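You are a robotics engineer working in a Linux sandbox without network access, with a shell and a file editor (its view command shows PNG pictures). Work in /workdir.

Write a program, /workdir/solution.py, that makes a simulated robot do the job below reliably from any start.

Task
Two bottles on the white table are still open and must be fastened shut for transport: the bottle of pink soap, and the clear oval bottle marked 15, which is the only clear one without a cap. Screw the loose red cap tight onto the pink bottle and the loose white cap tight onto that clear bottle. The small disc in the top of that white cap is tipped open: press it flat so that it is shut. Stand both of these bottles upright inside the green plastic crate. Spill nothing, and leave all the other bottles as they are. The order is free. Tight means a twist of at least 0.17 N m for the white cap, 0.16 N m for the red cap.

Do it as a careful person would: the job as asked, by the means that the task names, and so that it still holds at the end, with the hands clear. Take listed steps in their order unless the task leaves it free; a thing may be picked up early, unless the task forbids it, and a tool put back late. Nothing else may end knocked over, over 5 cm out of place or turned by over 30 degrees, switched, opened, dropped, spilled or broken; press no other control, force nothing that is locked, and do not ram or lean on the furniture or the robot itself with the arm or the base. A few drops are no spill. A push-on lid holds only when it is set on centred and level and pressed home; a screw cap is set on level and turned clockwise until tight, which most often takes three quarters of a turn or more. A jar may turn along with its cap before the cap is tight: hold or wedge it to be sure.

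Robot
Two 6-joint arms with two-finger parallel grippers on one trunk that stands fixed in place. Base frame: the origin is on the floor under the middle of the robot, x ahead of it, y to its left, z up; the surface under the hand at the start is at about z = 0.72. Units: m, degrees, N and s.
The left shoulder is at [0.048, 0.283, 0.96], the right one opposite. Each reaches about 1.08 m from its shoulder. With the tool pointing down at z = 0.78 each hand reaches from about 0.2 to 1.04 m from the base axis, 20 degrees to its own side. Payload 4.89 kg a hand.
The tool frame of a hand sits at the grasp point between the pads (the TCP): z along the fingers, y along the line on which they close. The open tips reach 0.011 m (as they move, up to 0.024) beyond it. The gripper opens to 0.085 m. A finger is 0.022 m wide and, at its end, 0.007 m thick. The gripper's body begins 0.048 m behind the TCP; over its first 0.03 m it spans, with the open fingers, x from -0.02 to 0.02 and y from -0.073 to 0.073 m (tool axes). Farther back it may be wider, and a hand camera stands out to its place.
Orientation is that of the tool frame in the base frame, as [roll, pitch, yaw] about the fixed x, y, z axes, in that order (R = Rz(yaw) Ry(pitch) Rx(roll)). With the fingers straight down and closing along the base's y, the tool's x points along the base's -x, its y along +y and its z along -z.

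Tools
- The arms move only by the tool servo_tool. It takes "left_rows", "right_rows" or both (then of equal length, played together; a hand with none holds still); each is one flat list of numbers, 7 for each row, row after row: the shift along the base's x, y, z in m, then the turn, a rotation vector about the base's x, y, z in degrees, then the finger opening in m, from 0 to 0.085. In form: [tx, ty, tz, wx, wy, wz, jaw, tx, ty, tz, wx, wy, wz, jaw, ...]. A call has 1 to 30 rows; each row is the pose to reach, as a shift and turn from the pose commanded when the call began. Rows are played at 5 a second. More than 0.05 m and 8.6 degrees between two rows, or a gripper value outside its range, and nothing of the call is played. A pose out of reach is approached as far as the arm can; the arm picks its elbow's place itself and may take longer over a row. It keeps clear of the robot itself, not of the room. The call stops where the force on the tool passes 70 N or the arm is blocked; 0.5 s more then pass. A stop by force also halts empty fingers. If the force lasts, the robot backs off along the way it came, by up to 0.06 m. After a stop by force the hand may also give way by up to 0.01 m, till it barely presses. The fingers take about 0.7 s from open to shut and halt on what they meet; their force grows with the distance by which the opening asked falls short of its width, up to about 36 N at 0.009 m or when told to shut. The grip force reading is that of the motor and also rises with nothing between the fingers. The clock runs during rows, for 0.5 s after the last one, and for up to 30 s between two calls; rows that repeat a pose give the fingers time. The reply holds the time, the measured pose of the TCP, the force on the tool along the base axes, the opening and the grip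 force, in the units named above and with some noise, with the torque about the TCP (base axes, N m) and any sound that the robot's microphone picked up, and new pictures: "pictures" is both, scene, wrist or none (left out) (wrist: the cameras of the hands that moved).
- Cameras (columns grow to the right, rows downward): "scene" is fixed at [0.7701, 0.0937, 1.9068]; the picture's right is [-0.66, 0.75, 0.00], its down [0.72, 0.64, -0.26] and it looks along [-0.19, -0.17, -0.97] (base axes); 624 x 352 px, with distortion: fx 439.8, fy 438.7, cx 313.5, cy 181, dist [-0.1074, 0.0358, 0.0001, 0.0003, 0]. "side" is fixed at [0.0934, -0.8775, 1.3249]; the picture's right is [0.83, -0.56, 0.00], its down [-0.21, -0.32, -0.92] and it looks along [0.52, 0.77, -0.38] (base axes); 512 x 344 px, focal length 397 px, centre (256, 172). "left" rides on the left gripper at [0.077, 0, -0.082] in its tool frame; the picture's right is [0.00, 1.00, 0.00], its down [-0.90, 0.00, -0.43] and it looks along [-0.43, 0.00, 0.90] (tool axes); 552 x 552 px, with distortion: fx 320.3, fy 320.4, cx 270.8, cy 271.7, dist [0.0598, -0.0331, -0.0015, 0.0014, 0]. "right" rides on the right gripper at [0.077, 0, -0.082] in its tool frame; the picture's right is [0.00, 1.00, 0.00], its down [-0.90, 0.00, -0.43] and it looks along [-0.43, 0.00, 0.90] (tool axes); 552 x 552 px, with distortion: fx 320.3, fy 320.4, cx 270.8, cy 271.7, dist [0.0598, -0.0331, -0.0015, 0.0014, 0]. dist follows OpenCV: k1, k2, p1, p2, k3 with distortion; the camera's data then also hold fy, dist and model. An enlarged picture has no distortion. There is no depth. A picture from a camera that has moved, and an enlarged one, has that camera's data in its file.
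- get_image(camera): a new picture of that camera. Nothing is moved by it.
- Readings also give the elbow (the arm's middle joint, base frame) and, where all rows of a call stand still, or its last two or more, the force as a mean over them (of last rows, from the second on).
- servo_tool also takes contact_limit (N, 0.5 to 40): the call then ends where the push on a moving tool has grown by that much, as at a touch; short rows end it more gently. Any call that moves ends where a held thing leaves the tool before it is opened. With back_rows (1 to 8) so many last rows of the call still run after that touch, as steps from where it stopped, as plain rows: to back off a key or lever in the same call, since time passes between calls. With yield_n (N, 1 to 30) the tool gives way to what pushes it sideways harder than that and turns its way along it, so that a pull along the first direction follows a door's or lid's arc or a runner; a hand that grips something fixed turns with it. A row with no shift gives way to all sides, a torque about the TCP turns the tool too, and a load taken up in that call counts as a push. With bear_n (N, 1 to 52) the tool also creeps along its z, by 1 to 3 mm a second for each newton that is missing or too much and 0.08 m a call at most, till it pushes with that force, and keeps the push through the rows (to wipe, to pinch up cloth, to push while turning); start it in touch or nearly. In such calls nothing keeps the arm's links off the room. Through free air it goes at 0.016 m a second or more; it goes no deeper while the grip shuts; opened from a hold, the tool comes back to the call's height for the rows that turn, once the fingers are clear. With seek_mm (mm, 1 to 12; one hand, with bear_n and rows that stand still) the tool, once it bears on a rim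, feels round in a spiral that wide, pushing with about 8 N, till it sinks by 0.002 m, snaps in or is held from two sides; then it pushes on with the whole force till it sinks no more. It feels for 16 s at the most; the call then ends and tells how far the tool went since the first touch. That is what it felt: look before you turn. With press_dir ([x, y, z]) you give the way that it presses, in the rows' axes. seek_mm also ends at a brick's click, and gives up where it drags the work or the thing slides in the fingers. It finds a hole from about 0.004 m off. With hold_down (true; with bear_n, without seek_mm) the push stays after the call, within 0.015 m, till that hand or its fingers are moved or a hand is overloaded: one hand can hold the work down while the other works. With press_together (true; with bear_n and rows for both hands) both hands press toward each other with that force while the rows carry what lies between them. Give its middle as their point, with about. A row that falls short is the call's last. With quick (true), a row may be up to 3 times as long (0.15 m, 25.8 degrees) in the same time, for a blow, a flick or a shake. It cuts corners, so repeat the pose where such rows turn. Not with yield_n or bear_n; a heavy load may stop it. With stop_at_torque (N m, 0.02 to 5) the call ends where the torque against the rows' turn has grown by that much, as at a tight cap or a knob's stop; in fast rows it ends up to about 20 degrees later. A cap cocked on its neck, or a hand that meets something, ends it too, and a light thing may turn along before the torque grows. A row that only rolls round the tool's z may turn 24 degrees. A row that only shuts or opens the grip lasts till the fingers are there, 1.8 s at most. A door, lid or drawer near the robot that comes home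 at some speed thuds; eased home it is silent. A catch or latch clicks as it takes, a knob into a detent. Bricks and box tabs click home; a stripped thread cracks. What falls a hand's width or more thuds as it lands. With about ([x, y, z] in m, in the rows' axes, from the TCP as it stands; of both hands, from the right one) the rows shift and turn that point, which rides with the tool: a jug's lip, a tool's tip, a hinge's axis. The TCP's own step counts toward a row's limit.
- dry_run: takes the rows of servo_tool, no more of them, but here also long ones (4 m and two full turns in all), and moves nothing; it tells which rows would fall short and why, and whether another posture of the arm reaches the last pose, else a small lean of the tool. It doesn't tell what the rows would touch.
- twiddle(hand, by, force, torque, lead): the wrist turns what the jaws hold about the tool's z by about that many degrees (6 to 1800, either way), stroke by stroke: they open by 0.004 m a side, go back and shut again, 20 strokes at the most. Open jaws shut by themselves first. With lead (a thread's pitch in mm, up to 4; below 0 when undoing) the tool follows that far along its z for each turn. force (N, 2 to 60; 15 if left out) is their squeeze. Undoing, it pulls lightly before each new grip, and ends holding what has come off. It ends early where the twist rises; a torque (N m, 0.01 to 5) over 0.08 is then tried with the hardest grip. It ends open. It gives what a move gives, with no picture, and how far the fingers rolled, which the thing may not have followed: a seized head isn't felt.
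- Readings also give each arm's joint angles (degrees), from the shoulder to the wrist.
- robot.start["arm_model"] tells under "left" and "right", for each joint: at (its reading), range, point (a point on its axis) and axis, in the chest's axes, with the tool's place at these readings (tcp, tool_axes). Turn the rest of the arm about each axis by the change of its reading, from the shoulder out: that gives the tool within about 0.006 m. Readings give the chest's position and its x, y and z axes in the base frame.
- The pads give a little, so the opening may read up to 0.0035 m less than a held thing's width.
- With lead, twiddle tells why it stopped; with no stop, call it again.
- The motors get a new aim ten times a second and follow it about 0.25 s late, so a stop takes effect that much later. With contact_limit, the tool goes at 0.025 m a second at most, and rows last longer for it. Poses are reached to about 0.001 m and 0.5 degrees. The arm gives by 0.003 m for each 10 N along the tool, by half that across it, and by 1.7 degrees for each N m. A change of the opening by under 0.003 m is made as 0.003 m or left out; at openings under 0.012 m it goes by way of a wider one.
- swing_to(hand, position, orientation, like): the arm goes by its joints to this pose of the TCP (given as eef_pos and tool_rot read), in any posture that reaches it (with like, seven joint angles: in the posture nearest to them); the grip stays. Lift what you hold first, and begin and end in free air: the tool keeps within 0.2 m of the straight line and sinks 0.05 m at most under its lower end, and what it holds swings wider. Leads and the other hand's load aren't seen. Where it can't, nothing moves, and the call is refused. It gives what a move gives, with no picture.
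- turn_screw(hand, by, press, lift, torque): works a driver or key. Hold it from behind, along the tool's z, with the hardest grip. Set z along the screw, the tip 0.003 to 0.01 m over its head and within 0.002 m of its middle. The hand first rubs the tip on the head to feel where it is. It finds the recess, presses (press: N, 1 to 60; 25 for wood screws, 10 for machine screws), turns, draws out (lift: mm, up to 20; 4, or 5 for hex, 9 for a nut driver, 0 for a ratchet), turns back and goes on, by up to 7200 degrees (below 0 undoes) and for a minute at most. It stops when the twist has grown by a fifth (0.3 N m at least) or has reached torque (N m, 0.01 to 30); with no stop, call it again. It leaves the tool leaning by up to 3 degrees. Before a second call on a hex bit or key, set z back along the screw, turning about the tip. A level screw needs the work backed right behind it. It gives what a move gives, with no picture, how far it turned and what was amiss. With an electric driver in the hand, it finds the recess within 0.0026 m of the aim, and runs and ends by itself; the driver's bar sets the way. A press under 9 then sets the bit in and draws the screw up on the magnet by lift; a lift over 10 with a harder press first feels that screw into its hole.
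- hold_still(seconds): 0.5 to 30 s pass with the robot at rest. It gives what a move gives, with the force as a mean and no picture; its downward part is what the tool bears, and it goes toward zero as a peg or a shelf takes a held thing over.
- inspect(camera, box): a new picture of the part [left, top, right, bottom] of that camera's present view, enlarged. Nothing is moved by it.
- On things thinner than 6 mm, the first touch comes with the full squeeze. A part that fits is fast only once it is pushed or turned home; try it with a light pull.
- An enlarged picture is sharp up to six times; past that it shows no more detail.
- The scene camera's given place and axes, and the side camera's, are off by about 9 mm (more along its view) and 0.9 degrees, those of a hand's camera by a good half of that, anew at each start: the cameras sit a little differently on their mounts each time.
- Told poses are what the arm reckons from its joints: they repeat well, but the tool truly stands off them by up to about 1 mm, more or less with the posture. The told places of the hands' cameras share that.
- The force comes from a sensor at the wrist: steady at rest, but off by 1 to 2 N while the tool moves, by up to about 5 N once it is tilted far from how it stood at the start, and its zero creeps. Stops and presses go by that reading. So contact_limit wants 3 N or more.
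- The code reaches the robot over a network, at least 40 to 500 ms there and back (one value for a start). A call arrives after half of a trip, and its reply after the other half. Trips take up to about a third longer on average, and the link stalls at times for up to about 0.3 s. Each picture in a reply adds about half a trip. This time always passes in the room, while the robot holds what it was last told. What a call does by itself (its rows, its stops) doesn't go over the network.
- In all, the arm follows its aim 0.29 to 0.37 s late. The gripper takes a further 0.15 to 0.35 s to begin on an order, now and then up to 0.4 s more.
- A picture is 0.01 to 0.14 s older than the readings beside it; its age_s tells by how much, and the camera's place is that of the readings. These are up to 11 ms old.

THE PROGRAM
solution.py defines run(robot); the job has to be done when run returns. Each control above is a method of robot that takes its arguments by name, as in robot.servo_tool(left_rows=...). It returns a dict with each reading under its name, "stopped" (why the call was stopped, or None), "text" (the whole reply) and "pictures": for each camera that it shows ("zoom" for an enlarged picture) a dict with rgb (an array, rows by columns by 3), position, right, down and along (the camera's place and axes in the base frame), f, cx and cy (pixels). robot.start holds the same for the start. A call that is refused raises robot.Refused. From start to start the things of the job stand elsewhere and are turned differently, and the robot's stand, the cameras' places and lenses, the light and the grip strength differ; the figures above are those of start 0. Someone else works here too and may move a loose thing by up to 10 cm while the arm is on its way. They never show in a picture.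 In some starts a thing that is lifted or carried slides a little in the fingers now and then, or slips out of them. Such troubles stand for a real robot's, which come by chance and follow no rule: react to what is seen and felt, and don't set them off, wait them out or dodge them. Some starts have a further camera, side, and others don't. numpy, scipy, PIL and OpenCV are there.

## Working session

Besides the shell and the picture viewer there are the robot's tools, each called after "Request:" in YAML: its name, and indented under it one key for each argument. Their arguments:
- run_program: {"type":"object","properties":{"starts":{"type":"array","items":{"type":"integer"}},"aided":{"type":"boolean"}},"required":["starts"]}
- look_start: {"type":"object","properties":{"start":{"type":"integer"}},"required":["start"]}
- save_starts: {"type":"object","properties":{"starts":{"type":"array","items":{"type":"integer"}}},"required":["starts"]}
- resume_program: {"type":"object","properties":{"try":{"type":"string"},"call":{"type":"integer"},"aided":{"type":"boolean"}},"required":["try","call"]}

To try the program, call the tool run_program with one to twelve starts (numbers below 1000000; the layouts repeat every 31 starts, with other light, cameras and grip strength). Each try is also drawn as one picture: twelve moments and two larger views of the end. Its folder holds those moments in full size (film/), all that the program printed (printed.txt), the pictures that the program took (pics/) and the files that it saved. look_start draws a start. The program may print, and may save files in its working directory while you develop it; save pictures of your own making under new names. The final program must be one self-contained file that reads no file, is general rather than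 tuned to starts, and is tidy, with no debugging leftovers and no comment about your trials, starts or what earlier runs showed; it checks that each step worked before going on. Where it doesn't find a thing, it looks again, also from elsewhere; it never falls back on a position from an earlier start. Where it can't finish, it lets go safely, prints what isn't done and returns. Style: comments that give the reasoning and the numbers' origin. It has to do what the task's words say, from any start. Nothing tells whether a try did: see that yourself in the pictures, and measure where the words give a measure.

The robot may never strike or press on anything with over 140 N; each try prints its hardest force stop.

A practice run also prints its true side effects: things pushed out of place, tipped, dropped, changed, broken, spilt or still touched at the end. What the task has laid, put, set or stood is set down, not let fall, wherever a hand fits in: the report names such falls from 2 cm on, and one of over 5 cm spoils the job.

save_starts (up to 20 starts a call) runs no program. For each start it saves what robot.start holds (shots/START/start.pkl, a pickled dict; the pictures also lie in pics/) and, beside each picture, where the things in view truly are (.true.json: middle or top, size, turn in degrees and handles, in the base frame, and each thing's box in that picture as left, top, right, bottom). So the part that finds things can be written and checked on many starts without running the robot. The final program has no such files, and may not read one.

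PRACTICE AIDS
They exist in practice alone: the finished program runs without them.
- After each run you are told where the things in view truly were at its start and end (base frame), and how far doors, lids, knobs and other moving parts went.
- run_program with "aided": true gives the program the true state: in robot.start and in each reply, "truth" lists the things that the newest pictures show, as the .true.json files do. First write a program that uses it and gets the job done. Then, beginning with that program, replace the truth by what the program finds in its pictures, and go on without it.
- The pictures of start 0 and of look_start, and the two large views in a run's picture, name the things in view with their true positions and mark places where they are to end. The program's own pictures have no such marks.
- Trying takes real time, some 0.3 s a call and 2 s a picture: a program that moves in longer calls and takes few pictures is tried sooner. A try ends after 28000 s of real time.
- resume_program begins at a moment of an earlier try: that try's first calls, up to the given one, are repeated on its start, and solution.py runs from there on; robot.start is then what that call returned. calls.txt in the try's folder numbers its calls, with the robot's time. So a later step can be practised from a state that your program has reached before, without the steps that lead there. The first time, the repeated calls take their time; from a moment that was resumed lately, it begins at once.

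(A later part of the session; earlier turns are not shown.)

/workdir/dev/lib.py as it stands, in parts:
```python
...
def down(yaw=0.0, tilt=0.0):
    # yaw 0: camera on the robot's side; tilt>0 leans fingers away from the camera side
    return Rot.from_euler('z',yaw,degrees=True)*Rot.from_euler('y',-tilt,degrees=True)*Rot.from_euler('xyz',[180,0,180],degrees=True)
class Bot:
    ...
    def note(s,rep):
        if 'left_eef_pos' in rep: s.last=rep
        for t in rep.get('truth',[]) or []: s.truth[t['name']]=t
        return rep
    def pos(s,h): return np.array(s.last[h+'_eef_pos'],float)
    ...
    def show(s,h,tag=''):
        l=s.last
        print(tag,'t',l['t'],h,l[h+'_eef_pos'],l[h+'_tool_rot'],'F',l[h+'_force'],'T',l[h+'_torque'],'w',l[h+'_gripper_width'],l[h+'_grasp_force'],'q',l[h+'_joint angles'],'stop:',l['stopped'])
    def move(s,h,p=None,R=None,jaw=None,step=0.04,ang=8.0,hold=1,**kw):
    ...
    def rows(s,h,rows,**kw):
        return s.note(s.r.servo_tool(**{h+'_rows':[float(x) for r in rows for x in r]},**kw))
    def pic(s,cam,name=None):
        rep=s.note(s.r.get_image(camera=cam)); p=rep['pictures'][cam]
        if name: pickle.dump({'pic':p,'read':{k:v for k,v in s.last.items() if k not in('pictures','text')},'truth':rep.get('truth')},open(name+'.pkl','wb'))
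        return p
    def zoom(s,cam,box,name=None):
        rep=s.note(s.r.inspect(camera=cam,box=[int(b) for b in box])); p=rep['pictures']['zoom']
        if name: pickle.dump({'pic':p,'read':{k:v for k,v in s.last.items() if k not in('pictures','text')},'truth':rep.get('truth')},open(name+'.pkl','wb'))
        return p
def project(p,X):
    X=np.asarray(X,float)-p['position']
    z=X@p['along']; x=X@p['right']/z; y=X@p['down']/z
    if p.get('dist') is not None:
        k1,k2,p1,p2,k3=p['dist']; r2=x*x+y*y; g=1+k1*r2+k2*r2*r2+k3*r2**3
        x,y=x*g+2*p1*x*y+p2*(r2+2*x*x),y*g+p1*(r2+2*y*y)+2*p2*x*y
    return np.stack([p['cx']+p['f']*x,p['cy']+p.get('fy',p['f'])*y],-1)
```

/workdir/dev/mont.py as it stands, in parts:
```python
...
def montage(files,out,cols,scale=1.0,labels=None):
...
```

Request:
resume_program:
  try: "runs/004_start1"
  call: 42
  aided: true

```text
start 1: the program ran to its end; ended at 85 s after 45 calls; force stops 0; side effects: soap/cap is still touched; picture: runs/005_start1/film.png
truly, at the start (base frame, m): pink soap bottle middle [0.676, 0.071, 0.792], turned 64.0 degrees; oil bottle middle [0.654, 0.41, 0.797], turned -9.0 degrees; first oil bottle press disc middle [0.5, 0.22, 0.745], turned to 22.0 degrees (shut 0.0, open 22.0); plastic crate middle [0.601, -0.344, 0.805], turned 177.0 degrees; white cap middle [0.5, 0.22, 0.731], turned -90.0 degrees; red cap middle [0.51, 0.08, 0.73], turned -90.0 degrees
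truly, at the end (base frame, m): pink soap bottle middle [0.679, 0.071, 0.792], turned 30.0 degrees; oil bottle middle [0.654, 0.41, 0.797], turned -9.0 degrees; first oil bottle press disc middle [0.5, 0.22, 0.745], turned to 22.0 degrees (shut 0.0, open 22.0); plastic crate middle [0.601, -0.344, 0.805], turned 177.0 degrees; red cap middle [0.679, 0.071, 0.858], turned 156.0 degrees; white cap middle [0.5, 0.22, 0.731], turned -90.0 degrees; maroon rag middle [0.867, 0.23, 0.731], its own corners [[0.827, 0.368, 0.721], [0.751, 0.143, 0.727], [0.926, 0.132, 0.724], [0.961, 0.28, 0.725]], 63% lying open; masking tape roll middle [0.939, 0.029, 0.729], turned -70.0 degrees; white cap middle [1.009, 0.11, 0.868], turned -107.0 degrees; second oil bottle press disc middle [1.009, 0.11, 0.882], turned to 0.0 degrees (shut 0.0, open 22.0); white cap middle [1.008, 0.002, 0.868], turned -86.0 degrees; third oil bottle press disc middle [1.008, 0.002, 0.882], turned to 0.0 degrees (shut 0.0, open 22.0); blank oil bottle middle [1.009, 0.11, 0.797], turned -107.0 degrees; oil bottle middle [1.008, 0.002, 0.797], turned -86.0 degrees; white cap middle [1.059, 0.021, 0.868], turned 166.0 degrees; far sanitiser bottle press disc middle [1.059, 0.021, 0.882], turned to 0.0 degrees (shut 0.0, open 22.0)
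truly, parts that move: first oil bottle press disc turns from 0 (shut) to 22 (open) degrees: 22 at the start, 22 to 22 on the way, 22 at the end; second oil bottle press disc turns from 0 (shut) to 22 (open) degrees: 0 at the start, 0 to 0 on the way, 0 at the end; third oil bottle press disc turns from 0 (shut) to 22 (open) degrees: 0 at the start, 0 to 0 on the way, 0 at the end; far sanitiser bottle press disc turns from 0 (shut) to 22 (open) degrees: 0 at the start, 0 to 0 on the way, 0 at the end
0.02, 0.08, 0.02] w 0.0297 36.6 q [18.7, 36.2, 0.0, 82.4, 119.1, 90.0, -7.3] stop: None
    [('pink', [0.676, 0.069, 0.793], 42.0, 0), ('red ', [0.676, 0.069, 0.859], -110.0, 1)]
turn 25 t 71.5 left [0.6767, 0.0693, 0.8739] [180.0, 0.6, 134.3] F [-0.6, -3.5, 26.3] T [-0.11, 0.14, 0.03] w 0.0297 36.4 q [18.6, 36.2, 0.0, 82.5, 119.2, 89.7, -27.1] stop: None
   still t 72.7 left [0.6767, 0.0693, 0.8739] [180.0, 0.6, 134.2] F [-0.4, -3.4, 26.0] T [-0.13, 0.18, 0.01] w 0.0297 36.5 q [18.6, 36.2, 0.0, 82.5, 119.2, 89.7, -27.1] stop: None
    [('pink', [0.676, 0.069, 0.793], 42.0, 1), ('red ', [0.676, 0.07, 0.859], -130.0, 1)]
turn 35 t 74.5 left [0.6766, 0.0685, 0.8736] [179.8, 0.6, 114.2] F [-3.3, -3.8, 33.7] T [0.02, 0.15, 0.04] w 0.0297 36.3 q [18.7, 36.3, 0.0, 82.5, 119.2, 89.7, -47.1] stop: None
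   still t 75.6 left [0.6766, 0.0685, 0.8736] [179.8, 0.6, 114.2] F [-3.4, -3.6, 34.0] T [-0.02, 0.14, 0.03] w 0.0297 36.7 q [18.7, 36.3, 0.0, 82.5, 119.2, 89.7, -47.2] stop: None
    [('pink', [0.676, 0.069, 0.793], 42.0, 0), ('red ', [0.676, 0.069, 0.859], -150.0, 0)]
turn 35 t 77.4 left [0.6767, 0.0687, 0.8735] [179.8, 0.5, 94.2] F [-5.1, -3.7, 34.3] T [-0.21, 0.32, 0.03] w 0.0297 37.2 q [18.6, 36.3, 0.0, 82.3, 119.0, 89.6, -67.2] stop: None
   still t 78.5 left [0.6762, 0.0684, 0.8734] [179.7, 0.4, 94.1] F [-4.3, -3.5, 33.8] T [-0.2, 0.27, 0.02] w 0.0297 36.9 q [18.7, 36.3, 0.0, 82.5, 119.2, 89.7, -67.2] stop: None
    [('pink', [0.676, 0.069, 0.793], 42.0, 0), ('red ', [0.676, 0.07, 0.859], -170.0, 0)]
turn 45 t 80.3 left [0.6764, 0.069, 0.8686] [179.7, 0.4, 74.4] F [-6.8, -0.3, 38.6] T [0.01, 0.25, 0.14] w 0.0297 37.1 q [18.6, 36.7, 0.0, 82.6, 119.5, 89.6, -87.1] stop: None
   still t 81.5 left [0.6764, 0.0691, 0.8686] [179.7, 0.4, 74.3] F [-6.6, -0.4, 38.4] T [0.01, 0.27, 0.08] w 0.0297 36.9 q [18.6, 36.7, 0.0, 82.6, 119.5, 89.6, -87.2] stop: None
    [('pink', [0.677, 0.07, 0.793], 40.0, 0), ('red ', [0.677, 0.07, 0.858], 175.0, 0)]
turn 45 t 83.3 left [0.6779, 0.0711, 0.8671] [179.3, -0.3, 54.5] F [-4.7, 1.9, 42.9] T [0.17, 0.25, 0.24] w 0.029 36.3 q [18.6, 36.7, 0.0, 82.9, 120.3, 90.0, -106.9] stop: None
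   still t 84.4 left [0.6779, 0.0711, 0.8671] [179.3, -0.3, 54.4] F [-4.1, 2.4, 42.7] T [0.15, 0.22, 0.18] w 0.029 36.7 q [18.6, 36.7, 0.0, 82.9, 120.3, 90.0, -107.0] stop: None
    [('pink', [0.679, 0.071, 0.792], 30.0, 0), ('red ', [0.679, 0.071, 0.858], 156.0, 0)]
    [('pink', [0.679, 0.071, 0.792], 30.0, 0), ('red ', [0.679, 0.071, 0.858], 156.0, 0)]
```

```bash
cd /workdir; d=$(ls -d runs/* | tail -1); echo $d; grep -v "^left_\|^right_\|^chest" $d/printed.txt | cut -c1-320
```

```text
runs/005_start1
open t 43.8 left [0.677, 0.0707, 0.8788] [179.8, -0.2, 30.0] F [0.1, 0.3, -0.2] T [-0.03, 0.02, -0.01] w 0.0505 0.0 q [18.6, 35.9, 0.0, 82.1, 118.3, 90.0, -131.4] stop: None
    [('pink', [0.678, 0.07, 0.792], 50.0, 0), ('red ', [0.678, 0.07, 0.86], 30.0, 0)]
back t 47.0 left [0.6762, 0.0711, 0.8752] [179.8, 0.3, -66.0] F [0.0, 0.4, 0.2] T [-0.04, 0.01, -0.02] w 0.0505 0.0 q [18.7, 36.2, 0.0, 81.9, 117.8, 90.1, 132.7] stop: None
    [('pink', [0.678, 0.07, 0.792], 50.0, 0), ('red ', [0.678, 0.07, 0.86], 30.0, 0)]
shut t 49.2 left [0.6762, 0.0711, 0.8752] [179.8, 0.3, -66.1] F [0.2, 0.6, 0.4] T [-0.05, -0.01, -0.01] w 0.0297 36.9 q [18.7, 36.2, 0.0, 81.9, 117.9, 90.1, 132.6] stop: None
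    [('pink', [0.677, 0.069, 0.793], 50.0, 0), ('red ', [0.677, 0.069, 0.86], 30.0, 0)]
turn 8 t 51.0 left [0.6764, 0.0711, 0.8751] [-180.0, 0.1, -86.0] F [1.3, 0.3, 8.8] T [-0.04, 0.1, 0.02] w 0.0297 36.6 q [18.6, 36.2, 0.0, 82.2, 118.3, 90.1, 112.6] stop: None
   still t 52.1 left [0.6764, 0.0711, 0.8751] [-180.0, 0.1, -86.1] F [0.7, 0.2, 8.7] T [-0.03, 0.02, 0.0] w 0.0297 37.1 q [18.6, 36.2, 0.0, 82.2, 118.3, 90.1, 112.5] stop: None
    [('pink', [0.677, 0.069, 0.793], 48.0, 0), ('red ', [0.677, 0.069, 0.86], 10.0, 1)]
turn 8 t 53.9 left [0.6763, 0.0713, 0.875] [-179.8, 0.1, -105.8] F [1.2, -0.2, 8.5] T [0.03, 0.05, 0.03] w 0.0297 36.5 q [18.6, 36.1, 0.0, 82.4, 118.7, 90.1, 92.8] stop: None
   still t 55.1 left [0.6763, 0.0713, 0.875] [-179.8, 0.1, -105.9] F [1.2, -0.2, 8.6] T [0.02, 0.06, 0.0] w 0.0297 36.9 q [18.6, 36.1, 0.0, 82.4, 118.7, 90.1, 92.8] stop: None
    [('pink', [0.677, 0.069, 0.793], 47.0, 1), ('red ', [0.676, 0.069, 0.86], -10.0, 1)]
turn 8 t 56.9 left [0.6768, 0.0712, 0.8746] [-179.9, 0.2, -125.8] F [1.6, -0.6, 8.3] T [-0.02, -0.07, 0.03] w 0.0297 36.5 q [18.7, 36.2, 0.0, 82.2, 118.5, 90.2, 72.8] stop: None
   still t 58.0 left [0.6767, 0.0712, 0.8746] [-180.0, 0.2, -125.9] F [1.5, -0.7, 8.2] T [-0.01, -0.09, 0.02] w 0.0297 36.7 q [18.7, 36.2, 0.0, 82.2, 118.5, 90.2, 72.8] stop: None
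    [('pink', [0.677, 0.069, 0.793], 47.0, 1), ('red ', [0.676, 0.07, 0.86], -30.0, 1)]
turn 8 t 59.8 left [0.6759, 0.0708, 0.8746] [-179.9, 0.2, -145.8] F [0.9, -0.5, 6.2] T [-0.06, -0.02, 0.02] w 0.0297 36.6 q [18.7, 36.0, 0.0, 82.5, 118.8, 90.1, 52.9] stop: None
   still t 60.9 left [0.6758, 0.0707, 0.8746] [-179.9, 0.2, -145.9] F [0.7, -0.4, 6.0] T [-0.07, -0.04, 0.0] w 0.0297 37.4 q [18.7, 36.0, 0.0, 82.6, 118.8, 90.1, 52.8] stop: None
    [('pink', [0.675, 0.069, 0.793], 42.0, 1), ('red ', [0.675, 0.07, 0.86], -50.0, 1)]
turn 15 t 62.7 left [0.6768, 0.0706, 0.8744] [-179.8, 0.2, -165.9] F [-0.2, -1.5, 14.3] T [0.0, 0.13, 0.02] w 0.0297 36.6 q [18.6, 36.2, 0.0, 82.4, 118.8, 89.9, 32.7] stop: None
   still t 63.9 left [0.6768, 0.0706, 0.8744] [-179.8, 0.2, -166.0] F [-0.3, -1.7, 14.6] T [0.03, 0.1, 0.02] w 0.0297 36.6 q [18.6, 36.2, 0.0, 82.4, 118.8, 89.9, 32.6] stop: None
    [('pink', [0.676, 0.069, 0.793], 42.0, 1), ('red ', [0.676, 0.07, 0.859], -70.0, 1)]
turn 15 t 65.7 left [0.6768, 0.0702, 0.8742] [-179.9, 0.3, 174.1] F [0.1, -2.0, 14.4] T [-0.15, 0.11, 0.02] w 0.0297 36.7 q [18.6, 36.2, 0.0, 82.4, 118.9, 90.0, 12.8] stop: None
   still t 66.8 left [0.6768, 0.0701, 0.8742] [-180.0, 0.3, 173.9] F [0.0, -2.2, 14.3] T [-0.2, 0.08, 0.0] w 0.0297 37.4 q [18.7, 36.2, 0.0, 82.3, 118.8, 90.1, 12.6] stop: None
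    [('pink', [0.676, 0.069, 0.793], 42.0, 1), ('red ', [0.676, 0.07, 0.859], -90.0, 0)]
turn 25 t 68.6 left [0.6771, 0.0694, 0.874] [-179.9, 0.4, 154.0] F [-2.4, -2.7, 24.7] T [-0.07, 0.1, 0.03] w 0.0297 36.8 q [18.7, 36.3, 0.0, 82.3, 118.9, 89.9, -7.4] stop: None
   still t 69.8 left [0.6767, 0.0691, 0.874] [180.0, 0.5, 153.9] F [-0.9, -2.9, 24.3] T [-0.02, 0.08, 0.02] w 0.0297 36.6 q [18.7, 36.2, 0.0, 82.4, 119.1, 90.0, -7.3] stop: None
    [('pink', [0.676, 0.069, 0.793], 42.0, 0), ('red ', [0.676, 0.069, 0.859], -110.0, 1)]
turn 25 t 71.5 left [0.6767, 0.0693, 0.8739] [180.0, 0.6, 134.3] F [-0.6, -3.5, 26.3] T [-0.11, 0.14, 0.03] w 0.0297 36.4 q [18.6, 36.2, 0.0, 82.5, 119.2, 89.7, -27.1] stop: None
   still t 72.7 left [0.6767, 0.0693, 0.8739] [180.0, 0.6, 134.2] F [-0.4, -3.4, 26.0] T [-0.13, 0.18, 0.01] w 0.0297 36.5 q [18.6, 36.2, 0.0, 82.5, 119.2, 89.7, -27.1] stop: None
    [('pink', [0.676, 0.069, 0.793], 42.0, 1), ('red ', [0.676, 0.07, 0.859], -130.0, 1)]
turn 35 t 74.5 left [0.6766, 0.0685, 0.8736] [179.8, 0.6, 114.2] F [-3.3, -3.8, 33.7] T [0.02, 0.15, 0.04] w 0.0297 36.3 q [18.7, 36.3, 0.0, 82.5, 119.2, 89.7, -47.1] stop: None
   still t 75.6 left [0.6766, 0.0685, 0.8736] [179.8, 0.6, 114.2] F [-3.4, -3.6, 34.0] T [-0.02, 0.14, 0.03] w 0.0297 36.7 q [18.7, 36.3, 0.0, 82.5, 119.2, 89.7, -47.2] stop: None
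    [('pink', [0.676, 0.069, 0.793], 42.0, 0), ('red ', [0.676, 0.069, 0.859], -150.0, 0)]
turn 35 t 77.4 left [0.6767, 0.0687, 0.8735] [179.8, 0.5, 94.2] F [-5.1, -3.7, 34.3] T [-0.21, 0.32, 0.03] w 0.0297 37.2 q [18.6, 36.3, 0.0, 82.3, 119.0, 89.6, -67.2] stop: None
   still t 78.5 left [0.6762, 0.0684, 0.8734] [179.7, 0.4, 94.1] F [-4.3, -3.5, 33.8] T [-0.2, 0.27, 0.02] w 0.0297 36.9 q [18.7, 36.3, 0.0, 82.5, 119.2, 89.7, -67.2] stop: None
    [('pink', [0.676, 0.069, 0.793], 42.0, 0), ('red ', [0.676, 0.07, 0.859], -170.0, 0)]
turn 45 t 80.3 left [0.6764, 0.069, 0.8686] [179.7, 0.4, 74.4] F [-6.8, -0.3, 38.6] T [0.01, 0.25, 0.14] w 0.0297 37.1 q [18.6, 36.7, 0.0, 82.6, 119.5, 89.6, -87.1] stop: None
   still t 81.5 left [0.6764, 0.0691, 0.8686] [179.7, 0.4, 74.3] F [-6.6, -0.4, 38.4] T [0.01, 0.27, 0.08] w 0.0297 36.9 q [18.6, 36.7, 0.0, 82.6, 119.5, 89.6, -87.2] stop: None
    [('pink', [0.677, 0.07, 0.793], 40.0, 0), ('red ', [0.677, 0.07, 0.858], 175.0, 0)]
turn 45 t 83.3 left [0.6779, 0.0711, 0.8671] [179.3, -0.3, 54.5] F [-4.7, 1.9, 42.9] T [0.17, 0.25, 0.24] w 0.029 36.3 q [18.6, 36.7, 0.0, 82.9, 120.3, 90.0, -106.9] stop: None
   still t 84.4 left [0.6779, 0.0711, 0.8671] [179.3, -0.3, 54.4] F [-4.1, 2.4, 42.7] T [0.15, 0.22, 0.18] w 0.029 36.7 q [18.6, 36.7, 0.0, 82.9, 120.3, 90.0, -107.0] stop: None
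    [('pink', [0.679, 0.071, 0.792], 30.0, 0), ('red ', [0.679, 0.071, 0.858], 156.0, 0)]
    [('pink', [0.679, 0.071, 0.792], 30.0, 0), ('red ', [0.679, 0.071, 0.858], 156.0, 0)]
```

```bash
cd /workdir; cat > dev/e4.py <<'E'
def run(robot):
    b=Bot(robot); h='left'
    b.move('right',[0.3,-0.6,1.3])
    p=b.pic('side')
    X=np.array([0.52,0.15,0.95]); v=X+[0,0,0.08]-p['position']; v/=np.linalg.norm(v)
    z=np.array([0,0,-1.0]); z-=v*(v@z); z/=np.linalg.norm(z); r=np.cross(z,v)
    Ra=Rot.from_matrix(np.stack([-r,np.cross(z,-r),z],1))
    Rb=Rot.from_matrix(np.stack([-v,np.cross(z,-v),z],1))
    k=0
    for R,jaws in((Rb,(0.085,0.05,0.03,0.0)),(Ra,(0.085,0.03))):
        b.move(h,X,R); b.show(h)
        for j in jaws:
            b.move(h,jaw=j,hold=3); u=project(p,X-z*0.07); b.zoom('side',[u[0]-60,u[1]-40,u[0]+60,u[1]+40],'g%d'%k); k+=1
        u=project(p,X-z*0.2); b.zoom('side',[u[0]-150,u[1]-100,u[0]+150,u[1]+100],'g%d'%k); k+=1
E
cat dev/lib.py dev/e4.py > solution.py
```

```text
(no output)
```

Request:
run_program:
  starts: [0]
  aided: true

```text
start 0: the program crashed; ended at 18 s after 12 calls; force stops 0; side effects: none; picture: runs/006_start0/film.png
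truly, at the start (base frame, m): pink soap bottle middle [0.676, 0.056, 0.792], turned 94.0 degrees; oil bottle middle [0.443, 0.268, 0.797], turned 116.0 degrees; first oil bottle press disc middle [0.5, 0.22, 0.745], turned to 22.0 degrees (shut 0.0, open 22.0); plastic crate middle [0.676, -0.277, 0.805], turned 20.0 degrees
truly, at the end (base frame, m): pink soap bottle middle [0.676, 0.056, 0.792], turned 94.0 degrees; oil bottle middle [0.443, 0.268, 0.797], turned 116.0 degrees; first oil bottle press disc middle [0.5, 0.22, 0.745], turned to 22.0 degrees (shut 0.0, open 22.0); plastic crate middle [0.676, -0.277, 0.805], turned 20.0 degrees; white cap middle [0.5, 0.22, 0.731], turned -90.0 degrees; red cap middle [0.51, 0.08, 0.73], turned -90.0 degrees; maroon rag middle [0.867, 0.23, 0.731], its own corners [[0.827, 0.368, 0.721], [0.751, 0.143, 0.727], [0.926, 0.132, 0.724], [0.961, 0.28, 0.725]], 63% lying open
truly, parts that move: first oil bottle press disc turns from 0 (shut) to 22 (open) degrees: 22 at the start, 22 to 22 on the way, 22 at the end
 t 7.0 left [0.5199, 0.15, 0.9498] [179.8, -14.9, -112.5] F [-0.4, 0.3, 0.8] T [-0.03, -0.06, 0.04] w 0.0853 0.0 q [9.1, 9.3, 0.0, 109.5, 115.1, 75.6, 76.1] stop: None
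Traceback (most recent call last):
  File "solution.py", line 64, in run
    u=project(p,X-z*0.2); b.zoom('side',[u[0]-150,u[1]-100,u[0]+150,u[1]+100],'g%d'%k); k+=1
                          ~~~~~~^^^^^^^^^^^^^^^^^^^^^^^^^^^^^^^^^^^^^^^^^^^^^^^^^^^^^^
  File "solution.py", line 41, in zoom
    rep=s.note(s.r.inspect(camera=cam,box=[int(b) for b in box])); p=rep['pictures']['zoom']
               ~~~~~~~~~~~^^^^^^^^^^^^^^^^^^^^^^^^^^^^^^^^^^^^^^
Refused: -23 is not a number from 0 to 344
```

```bash
cd /workdir; d=$(ls -d runs/* | tail -1); cat > dev/v1.py <<'E'
import sys; sys.path.insert(0,'dev')
from lib import *; from mont import montage
ims=[]
for k in range(8):
    d=pickle.load(open(f'{sys.argv[1]}/g{k}.pkl','rb')); p=d['pic']; r=d['read']
    R=Rot.from_euler('xyz',r['left_tool_rot'],degrees=True); P=np.array(r['left_eef_pos'])
    im=(255*(p['rgb'][...,::-1]/255.)**0.55).astype(np.uint8); S=1.8; im=cv2.resize(im,None,fx=S,fy=S,interpolation=cv2.INTER_CUBIC)
    ax=1 if k<5 else 0; st=0.02 if k not in(4,7) else 0.05; n=1 if st==0.02 else 2.5
    for a in np.arange(-0.1,0.101,0.02)*n:
        for z in np.arange(-0.16,0.041,0.02)*n:
            x=np.zeros(3); x[ax]=a; x[2]=z; u=(project(p,P+R.apply(x))+0.5)*S
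            cv2.circle(im,(int(u[0]),int(u[1])),2,(0,0,255) if abs(a)>1e-6 and abs(z)>1e-6 else (0,255,255),-1)
    ims.append(im)
montage([ims[i] for i in (0,1,2,5,4,7)],'dev/m1.png',2)
E
python3 dev/v1.py $d
```

```text
Traceback (most recent call last):
  File "/workdir/dev/v1.py", line 5, in <module>
    d=pickle.load(open(f'{sys.argv[1]}/g{k}.pkl','rb')); p=d['pic']; r=d['read']
                  ~~~~^^^^^^^^^^^^^^^^^^^^^^^^^^^^^^^^
FileNotFoundError: [Errno 2] No such file or directory: 'runs/006_start0/g4.pkl'
```

View /workdir/dev/m1.png

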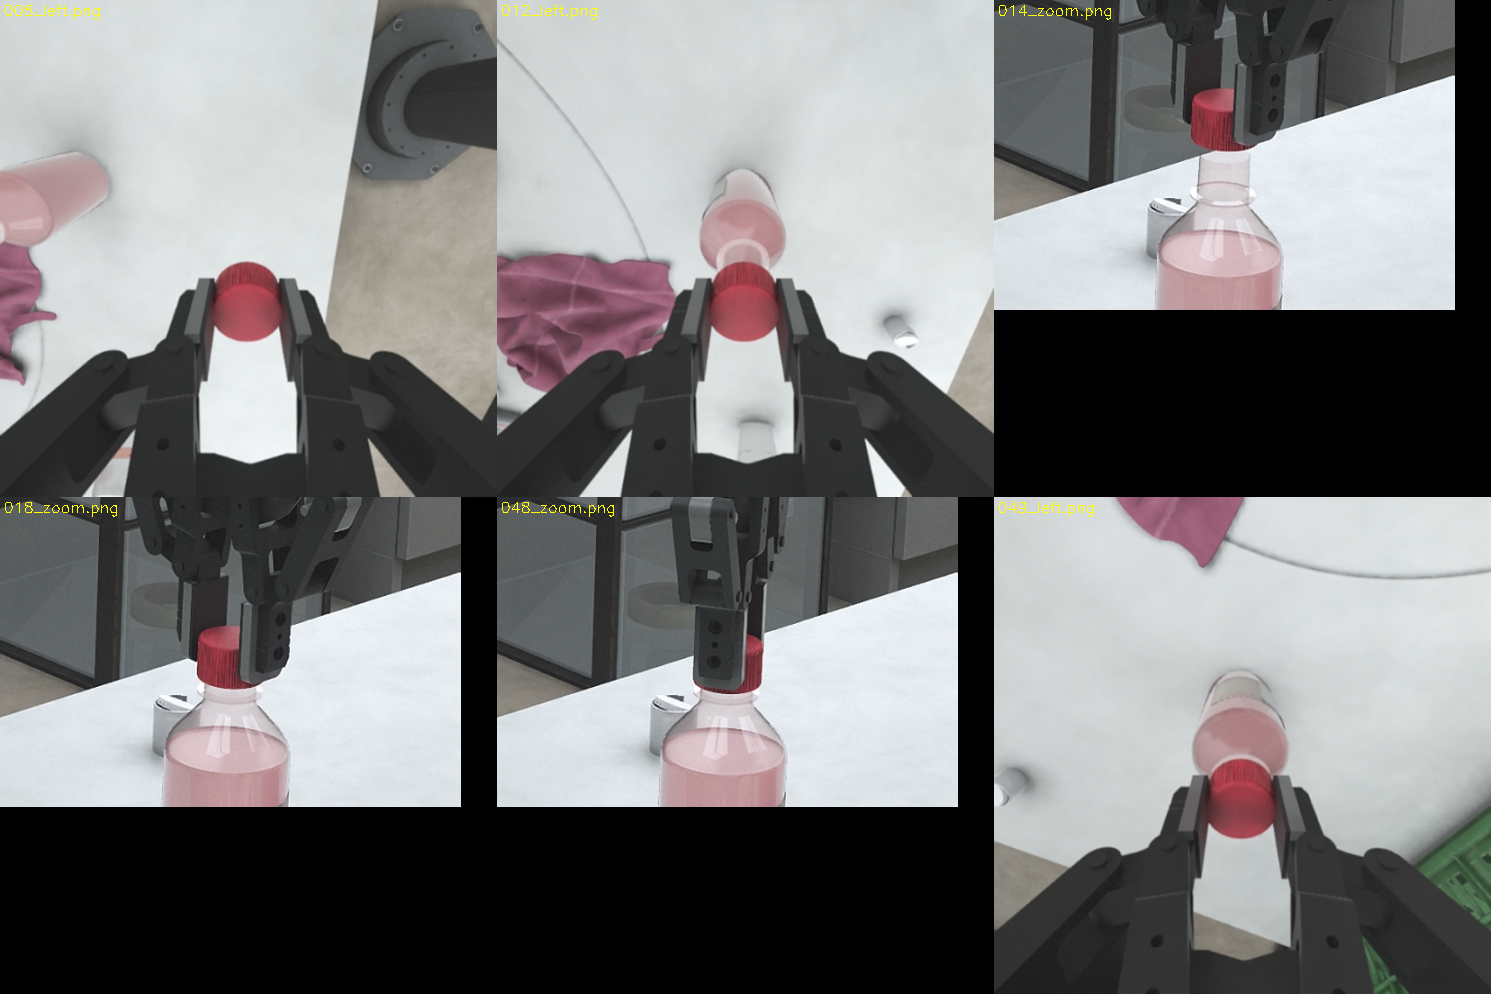

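```bash
cd /workdir; sed -i 's/u=project(p,X-z\*0.2); b.zoom(.side.,\[u\[0\]-150,u\[1\]-100,u\[0\]+150,u\[1\]+100\]/u=project(p,X-z*0.2); b.zoom("side",[u[0]-140,0,u[0]+140,188]/' dev/e4.py; cat dev/lib.py dev/e4.py > solution.py; tail -3 dev/e4.py
```

```text
        for j in jaws:
            b.move(h,jaw=j,hold=3); u=project(p,X-z*0.07); b.zoom('side',[u[0]-60,u[1]-40,u[0]+60,u[1]+40],'g%d'%k); k+=1
        u=project(p,X-z*0.2); b.zoom("side",[u[0]-140,0,u[0]+140,188],'g%d'%k); k+=1
```

Request:
run_program:
  starts: [0]
  aided: true

```text
start 0: the program ran to its end; ended at 29 s after 18 calls; force stops 0; side effects: none; picture: runs/007_start0/film.png
truly, at the start (base frame, m): pink soap bottle middle [0.676, 0.056, 0.792], turned 94.0 degrees; oil bottle middle [0.443, 0.268, 0.797], turned 116.0 degrees; first oil bottle press disc middle [0.5, 0.22, 0.745], turned to 22.0 degrees (shut 0.0, open 22.0); plastic crate middle [0.676, -0.277, 0.805], turned 20.0 degrees
truly, at the end (base frame, m): pink soap bottle middle [0.676, 0.056, 0.792], turned 94.0 degrees; oil bottle middle [0.443, 0.268, 0.797], turned 116.0 degrees; first oil bottle press disc middle [0.5, 0.22, 0.745], turned to 22.0 degrees (shut 0.0, open 22.0); plastic crate middle [0.676, -0.277, 0.805], turned 20.0 degrees; white cap middle [0.5, 0.22, 0.731], turned -90.0 degrees; red cap middle [0.51, 0.08, 0.73], turned -90.0 degrees; maroon rag middle [0.867, 0.23, 0.731], its own corners [[0.827, 0.368, 0.721], [0.751, 0.143, 0.727], [0.926, 0.132, 0.724], [0.961, 0.28, 0.725]], 63% lying open
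truly, parts that move: first oil bottle press disc turns from 0 (shut) to 22 (open) degrees: 22 at the start, 22 to 22 on the way, 22 at the end
 t 7.0 left [0.5197, 0.1498, 0.9499] [180.0, -14.7, -112.4] F [-0.2, 0.2, 0.9] T [-0.01, -0.04, 0.03] w 0.0853 0.0 q [9.1, 9.2, 0.0, 109.7, 115.5, 75.7, 76.3] stop: None
 t 21.3 left [0.5202, 0.1504, 0.9498] [-165.1, 0.0, 157.3] F [-0.1, 0.3, 0.4] T [-0.03, -0.01, 0.02] w 0.0 26.4 q [9.0, 9.3, 0.0, 109.6, 115.3, 75.6, -14.2] stop: None
```

```bash
cd /workdir; d=$(ls -d runs/* | tail -1); python3 dev/v1.py $d
```

```text
(no output)
```

View /workdir/dev/m1.png

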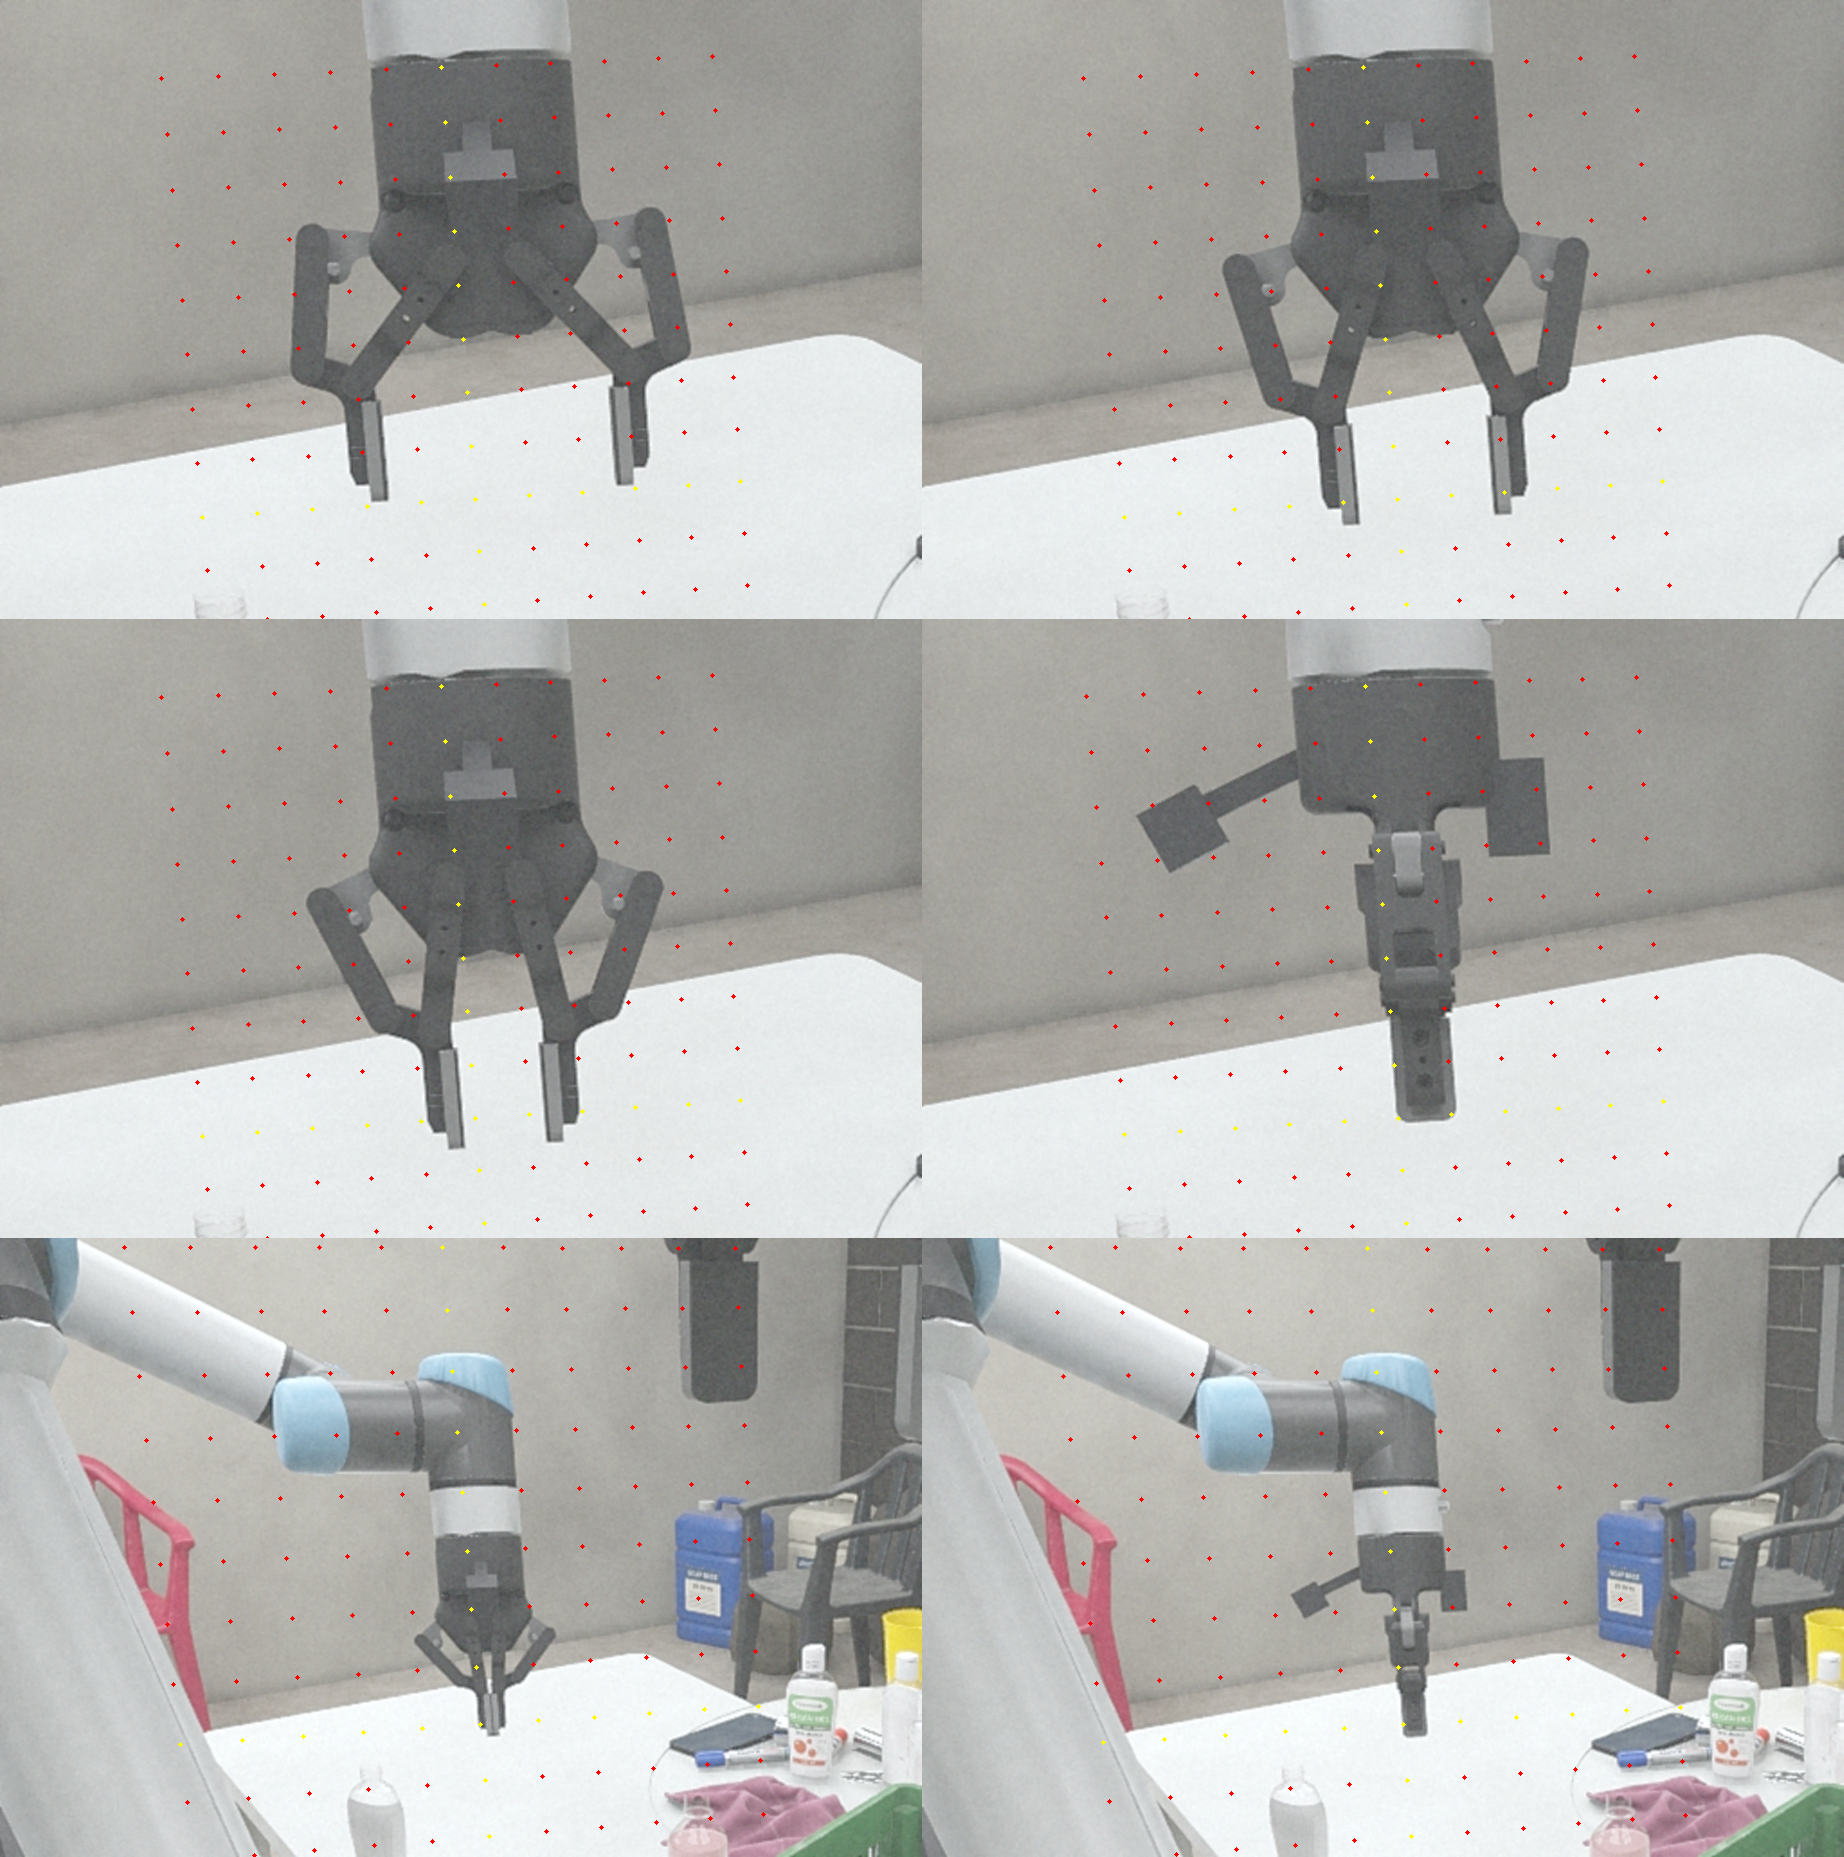

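```bash
cd /workdir; cat > dev/e5.py <<'E'
def run(robot):
    b=Bot(robot); T=b.truth
    h='left'
    wc=np.array([0.5,0.22,0.747]); oil=np.array([0.654,0.41,0.874])
    def tr(X=None,w=30):
        rep=b.note(robot.get_image(camera='side'))
        print('   ',[(t['name'][:5],t['centre'],t.get('yaw',t.get('now')),t.get('tilt')) for t in rep['truth'] if t['centre'][0]<0.8 and t['name'][:3] in('oil','whi','fir')])
        if X is not None:
            u=project(rep['pictures']['side'],X); b.zoom('side',[u[0]-w,u[1]-w*.7,u[0]+w,u[1]+w*.7])
    b.move('right',[0.45,-0.35,1.2])
    b.move(h,[wc[0],wc[1],0.95],down(0),jaw=0.0)
    b.move(h,[wc[0],wc[1],0.79],down(0)); b.show(h)
    b.move(h,[wc[0],wc[1],0.76],down(0),step=0.002,contact_limit=3); b.show(h,'touch'); tr(wc)
    for f in (5,10,20,30,40):
        rep=b.rows(h,[[0,0,0,0,0,0,0]]*5,bear_n=f); b.show(h,'press %d'%f); print([l for l in rep['text'].split('\n') if not l.startswith(('left_','right_','chest','t:'))]); tr()
    b.move(h,[wc[0],wc[1],0.79],down(0),jaw=0.0); b.move(h,jaw=0.05,hold=2); tr(wc)
    p=b.pic(h); u=project(p,wc); b.zoom(h,[u[0]-60,u[1]-60,u[0]+60,u[1]+60],'shut')
    b.move(h,[wc[0],wc[1],0.78],down(135)); b.move(h,[wc[0],wc[1],0.752],down(135),step=0.01); b.show(h)
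    b.move(h,jaw=0.0,hold=3); b.show(h,'grip')
    b.move(h,[wc[0],wc[1],0.95]); tr()
    b.move(h,[oil[0],oil[1],0.95],down(135)); b.move(h,[oil[0],oil[1],0.915],down(135)); b.move(h,[oil[0],oil[1],0.912],down(135)); b.show(h); tr(oil)
    b.move(h,[oil[0],oil[1],0.875],down(135),step=0.002,contact_limit=4); b.show(h,'touch'); tr(oil)
    for s in range(3):
        for k in range(5):
            rep=b.rows(h,[[0,0,0,0,0,-10*i,0] for i in range(1,7)],bear_n=8,stop_at_torque=0.06); b.show(h,'turn'); tr()
            if rep['stopped']: break
        if rep['stopped']: break
        z=b.pos(h)[2]
        b.rows(h,[[0,0,0.002,0,0,0,0.0]]); b.rows(h,[[0,0,0,0,0,0,0.045]]*2)
        b.rows(h,[[0,0,0,0,0,20*i,0.045] for i in range(1,16)]); b.rows(h,[[0,0,0,0,0,0,0.0]]*3); b.show(h,'regrip')
    tr(oil); b.pic(h)
E
cat dev/lib.py dev/e5.py > solution.py
```

```text
(no output)
```

Request:
run_program:
  starts: [1]
  aided: true

```text
start 1: the program ran to its end; ended at 89 s after 68 calls; force stops 0; side effects: oil/cap is still touched; picture: runs/008_start1/film.png
truly, at the start (base frame, m): pink soap bottle middle [0.676, 0.071, 0.792], turned 64.0 degrees; oil bottle middle [0.654, 0.41, 0.797], turned -9.0 degrees; first oil bottle press disc middle [0.5, 0.22, 0.745], turned to 22.0 degrees (shut 0.0, open 22.0); plastic crate middle [0.601, -0.344, 0.805], turned 177.0 degrees; white cap middle [0.5, 0.22, 0.731], turned -90.0 degrees; red cap middle [0.51, 0.08, 0.73], turned -90.0 degrees
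truly, at the end (base frame, m): pink soap bottle middle [0.676, 0.071, 0.792], turned 64.0 degrees; oil bottle middle [0.656, 0.408, 0.797], turned 168.0 degrees; first oil bottle press disc middle [0.656, 0.408, 0.882], turned to 0.0 degrees (shut 0.0, open 22.0); plastic crate middle [0.601, -0.344, 0.805], turned 177.0 degrees; white cap middle [0.656, 0.408, 0.868], turned 19.0 degrees; blue marker cap middle [0.92, 0.41, 0.731], turned -109.0 degrees; maroon rag middle [0.867, 0.23, 0.731], its own corners [[0.827, 0.368, 0.721], [0.751, 0.143, 0.727], [0.926, 0.132, 0.724], [0.961, 0.28, 0.725]], 63% lying open; blue marker middle [0.974, 0.39, 0.729], turned -109.0 degrees; near sanitiser bottle press disc middle [1.011, 0.322, 0.882], turned to 14.0 degrees (shut 0.0, open 22.0); white cap middle [1.012, 0.322, 0.868], turned -52.0 degrees; sanitiser bottle middle [1.012, 0.322, 0.797], turned -52.0 degrees; black phone middle [0.997, 0.477, 0.725], turned -78.0 degrees; red cap middle [0.51, 0.08, 0.73], turned -90.0 degrees; foil tape roll middle [1.052, 0.401, 0.741], turned -150.0 degrees; red glue stick middle [1.073, 0.361, 0.731], turned -56.0 degrees
truly, parts that move: first oil bottle press disc turns from 0 (shut) to 22 (open) degrees: 22 at the start, -0 to 22 on the way, 0 at the end; near sanitiser bottle press disc turns from 0 (shut) to 22 (open) degrees: 14 at the start, 14 to 14 on the way, 14 at the end
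9, 0.869], -29.0, 0)]
regrip t 65.2 left [0.6541, 0.4102, 0.8888] [179.8, 0.2, -43.7] F [-0.1, 0.3, 0.1] T [-0.03, 0.03, -0.01] w 0.0257 36.9 q [-12.1, 21.8, 0.0, 102.9, 124.5, 90.1, 124.2] stop: None
turn t 68.0 left [0.6542, 0.4099, 0.8882] [-179.8, 0.2, -103.6] F [-0.3, 0.5, 8.8] T [0.03, -0.04, 0.01] w 0.0257 36.9 q [-12.0, 21.7, 0.0, 103.3, 125.3, 90.1, 64.4] stop: None
    [('oil b', [0.654, 0.409, 0.797], -33.0, 0), ('first', [0.654, 0.409, 0.883], 0.0, None), ('white', [0.654, 0.409, 0.869], -89.0, 0)]
turn t 70.2 left [0.6554, 0.4094, 0.8878] [-179.9, 0.1, -163.4] F [0.8, -1.2, 8.4] T [-0.2, -0.01, 0.01] w 0.0257 36.6 q [-12.1, 21.9, 0.0, 103.1, 125.1, 89.9, 4.5] stop: None
    [('oil b', [0.655, 0.409, 0.797], -35.0, 0), ('first', [0.655, 0.409, 0.883], 0.0, None), ('white', [0.655, 0.409, 0.868], -148.0, 0)]
turn t 73.0 left [0.6543, 0.4091, 0.8877] [-179.9, 0.3, 136.3] F [0.4, -1.8, 6.8] T [-0.21, 0.16, 0.04] w 0.0257 36.6 q [-12.1, 21.8, 0.0, 103.3, 125.1, 89.7, -55.8] stop: None
    [('oil b', [0.654, 0.41, 0.797], -60.0, 0), ('first', [0.654, 0.41, 0.882], 0.0, None), ('white', [0.654, 0.41, 0.868], 151.0, 0)]
turn t 75.2 left [0.655, 0.4094, 0.8876] [179.6, 0.2, 76.5] F [-0.2, -0.8, 8.8] T [-0.06, 0.16, 0.03] w 0.0257 36.8 q [-12.2, 21.8, 0.0, 103.4, 125.4, 89.6, -115.6] stop: None
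    [('oil b', [0.657, 0.41, 0.797], -119.0, 1), ('first', [0.656, 0.411, 0.882], 0.0, None), ('white', [0.656, 0.411, 0.868], 92.0, 1)]
turn t 77.8 left [0.6545, 0.4093, 0.8875] [-179.9, 0.1, 16.7] F [-1.1, -0.2, 8.3] T [0.07, 0.15, 0.05] w 0.0257 36.6 q [-11.9, 21.9, 0.0, 103.0, 124.9, 90.1, -175.3] stop: None
    [('oil b', [0.656, 0.409, 0.797], -179.0, 0), ('first', [0.656, 0.41, 0.882], 0.0, None), ('white', [0.656, 0.41, 0.868], 32.0, 0)]
regrip t 87.0 left [0.6543, 0.4097, 0.886] [179.9, 0.2, -43.5] F [0.2, 0.5, 0.5] T [-0.04, 0.01, -0.01] w 0.0251 36.6 q [-12.0, 22.0, 0.0, 103.1, 125.0, 90.1, 124.5] stop: None
turn t 88.2 left [0.6548, 0.4093, 0.8862] [179.9, 0.0, -56.6] F [0.2, 0.2, 0.3] T [0.09, 0.02, -0.01] w 0.0251 37.0 q [-12.0, 22.1, 0.0, 103.1, 125.0, 90.0, 111.4] stop: stopped in row 3 (left hand): the torque grew by the amount asked; the commanded pose is now the measured one
    [('oil b', [0.656, 0.408, 0.797], 168.0, 0), ('first', [0.656, 0.408, 0.882], 0.0, None), ('white', [0.656, 0.408, 0.868], 19.0, 0)]
    [('oil b', [0.656, 0.408, 0.797], 168.0, 0), ('first', [0.656, 0.408, 0.882], 0.0, None), ('white', [0.656, 0.408, 0.868], 19.0, 0)]
```

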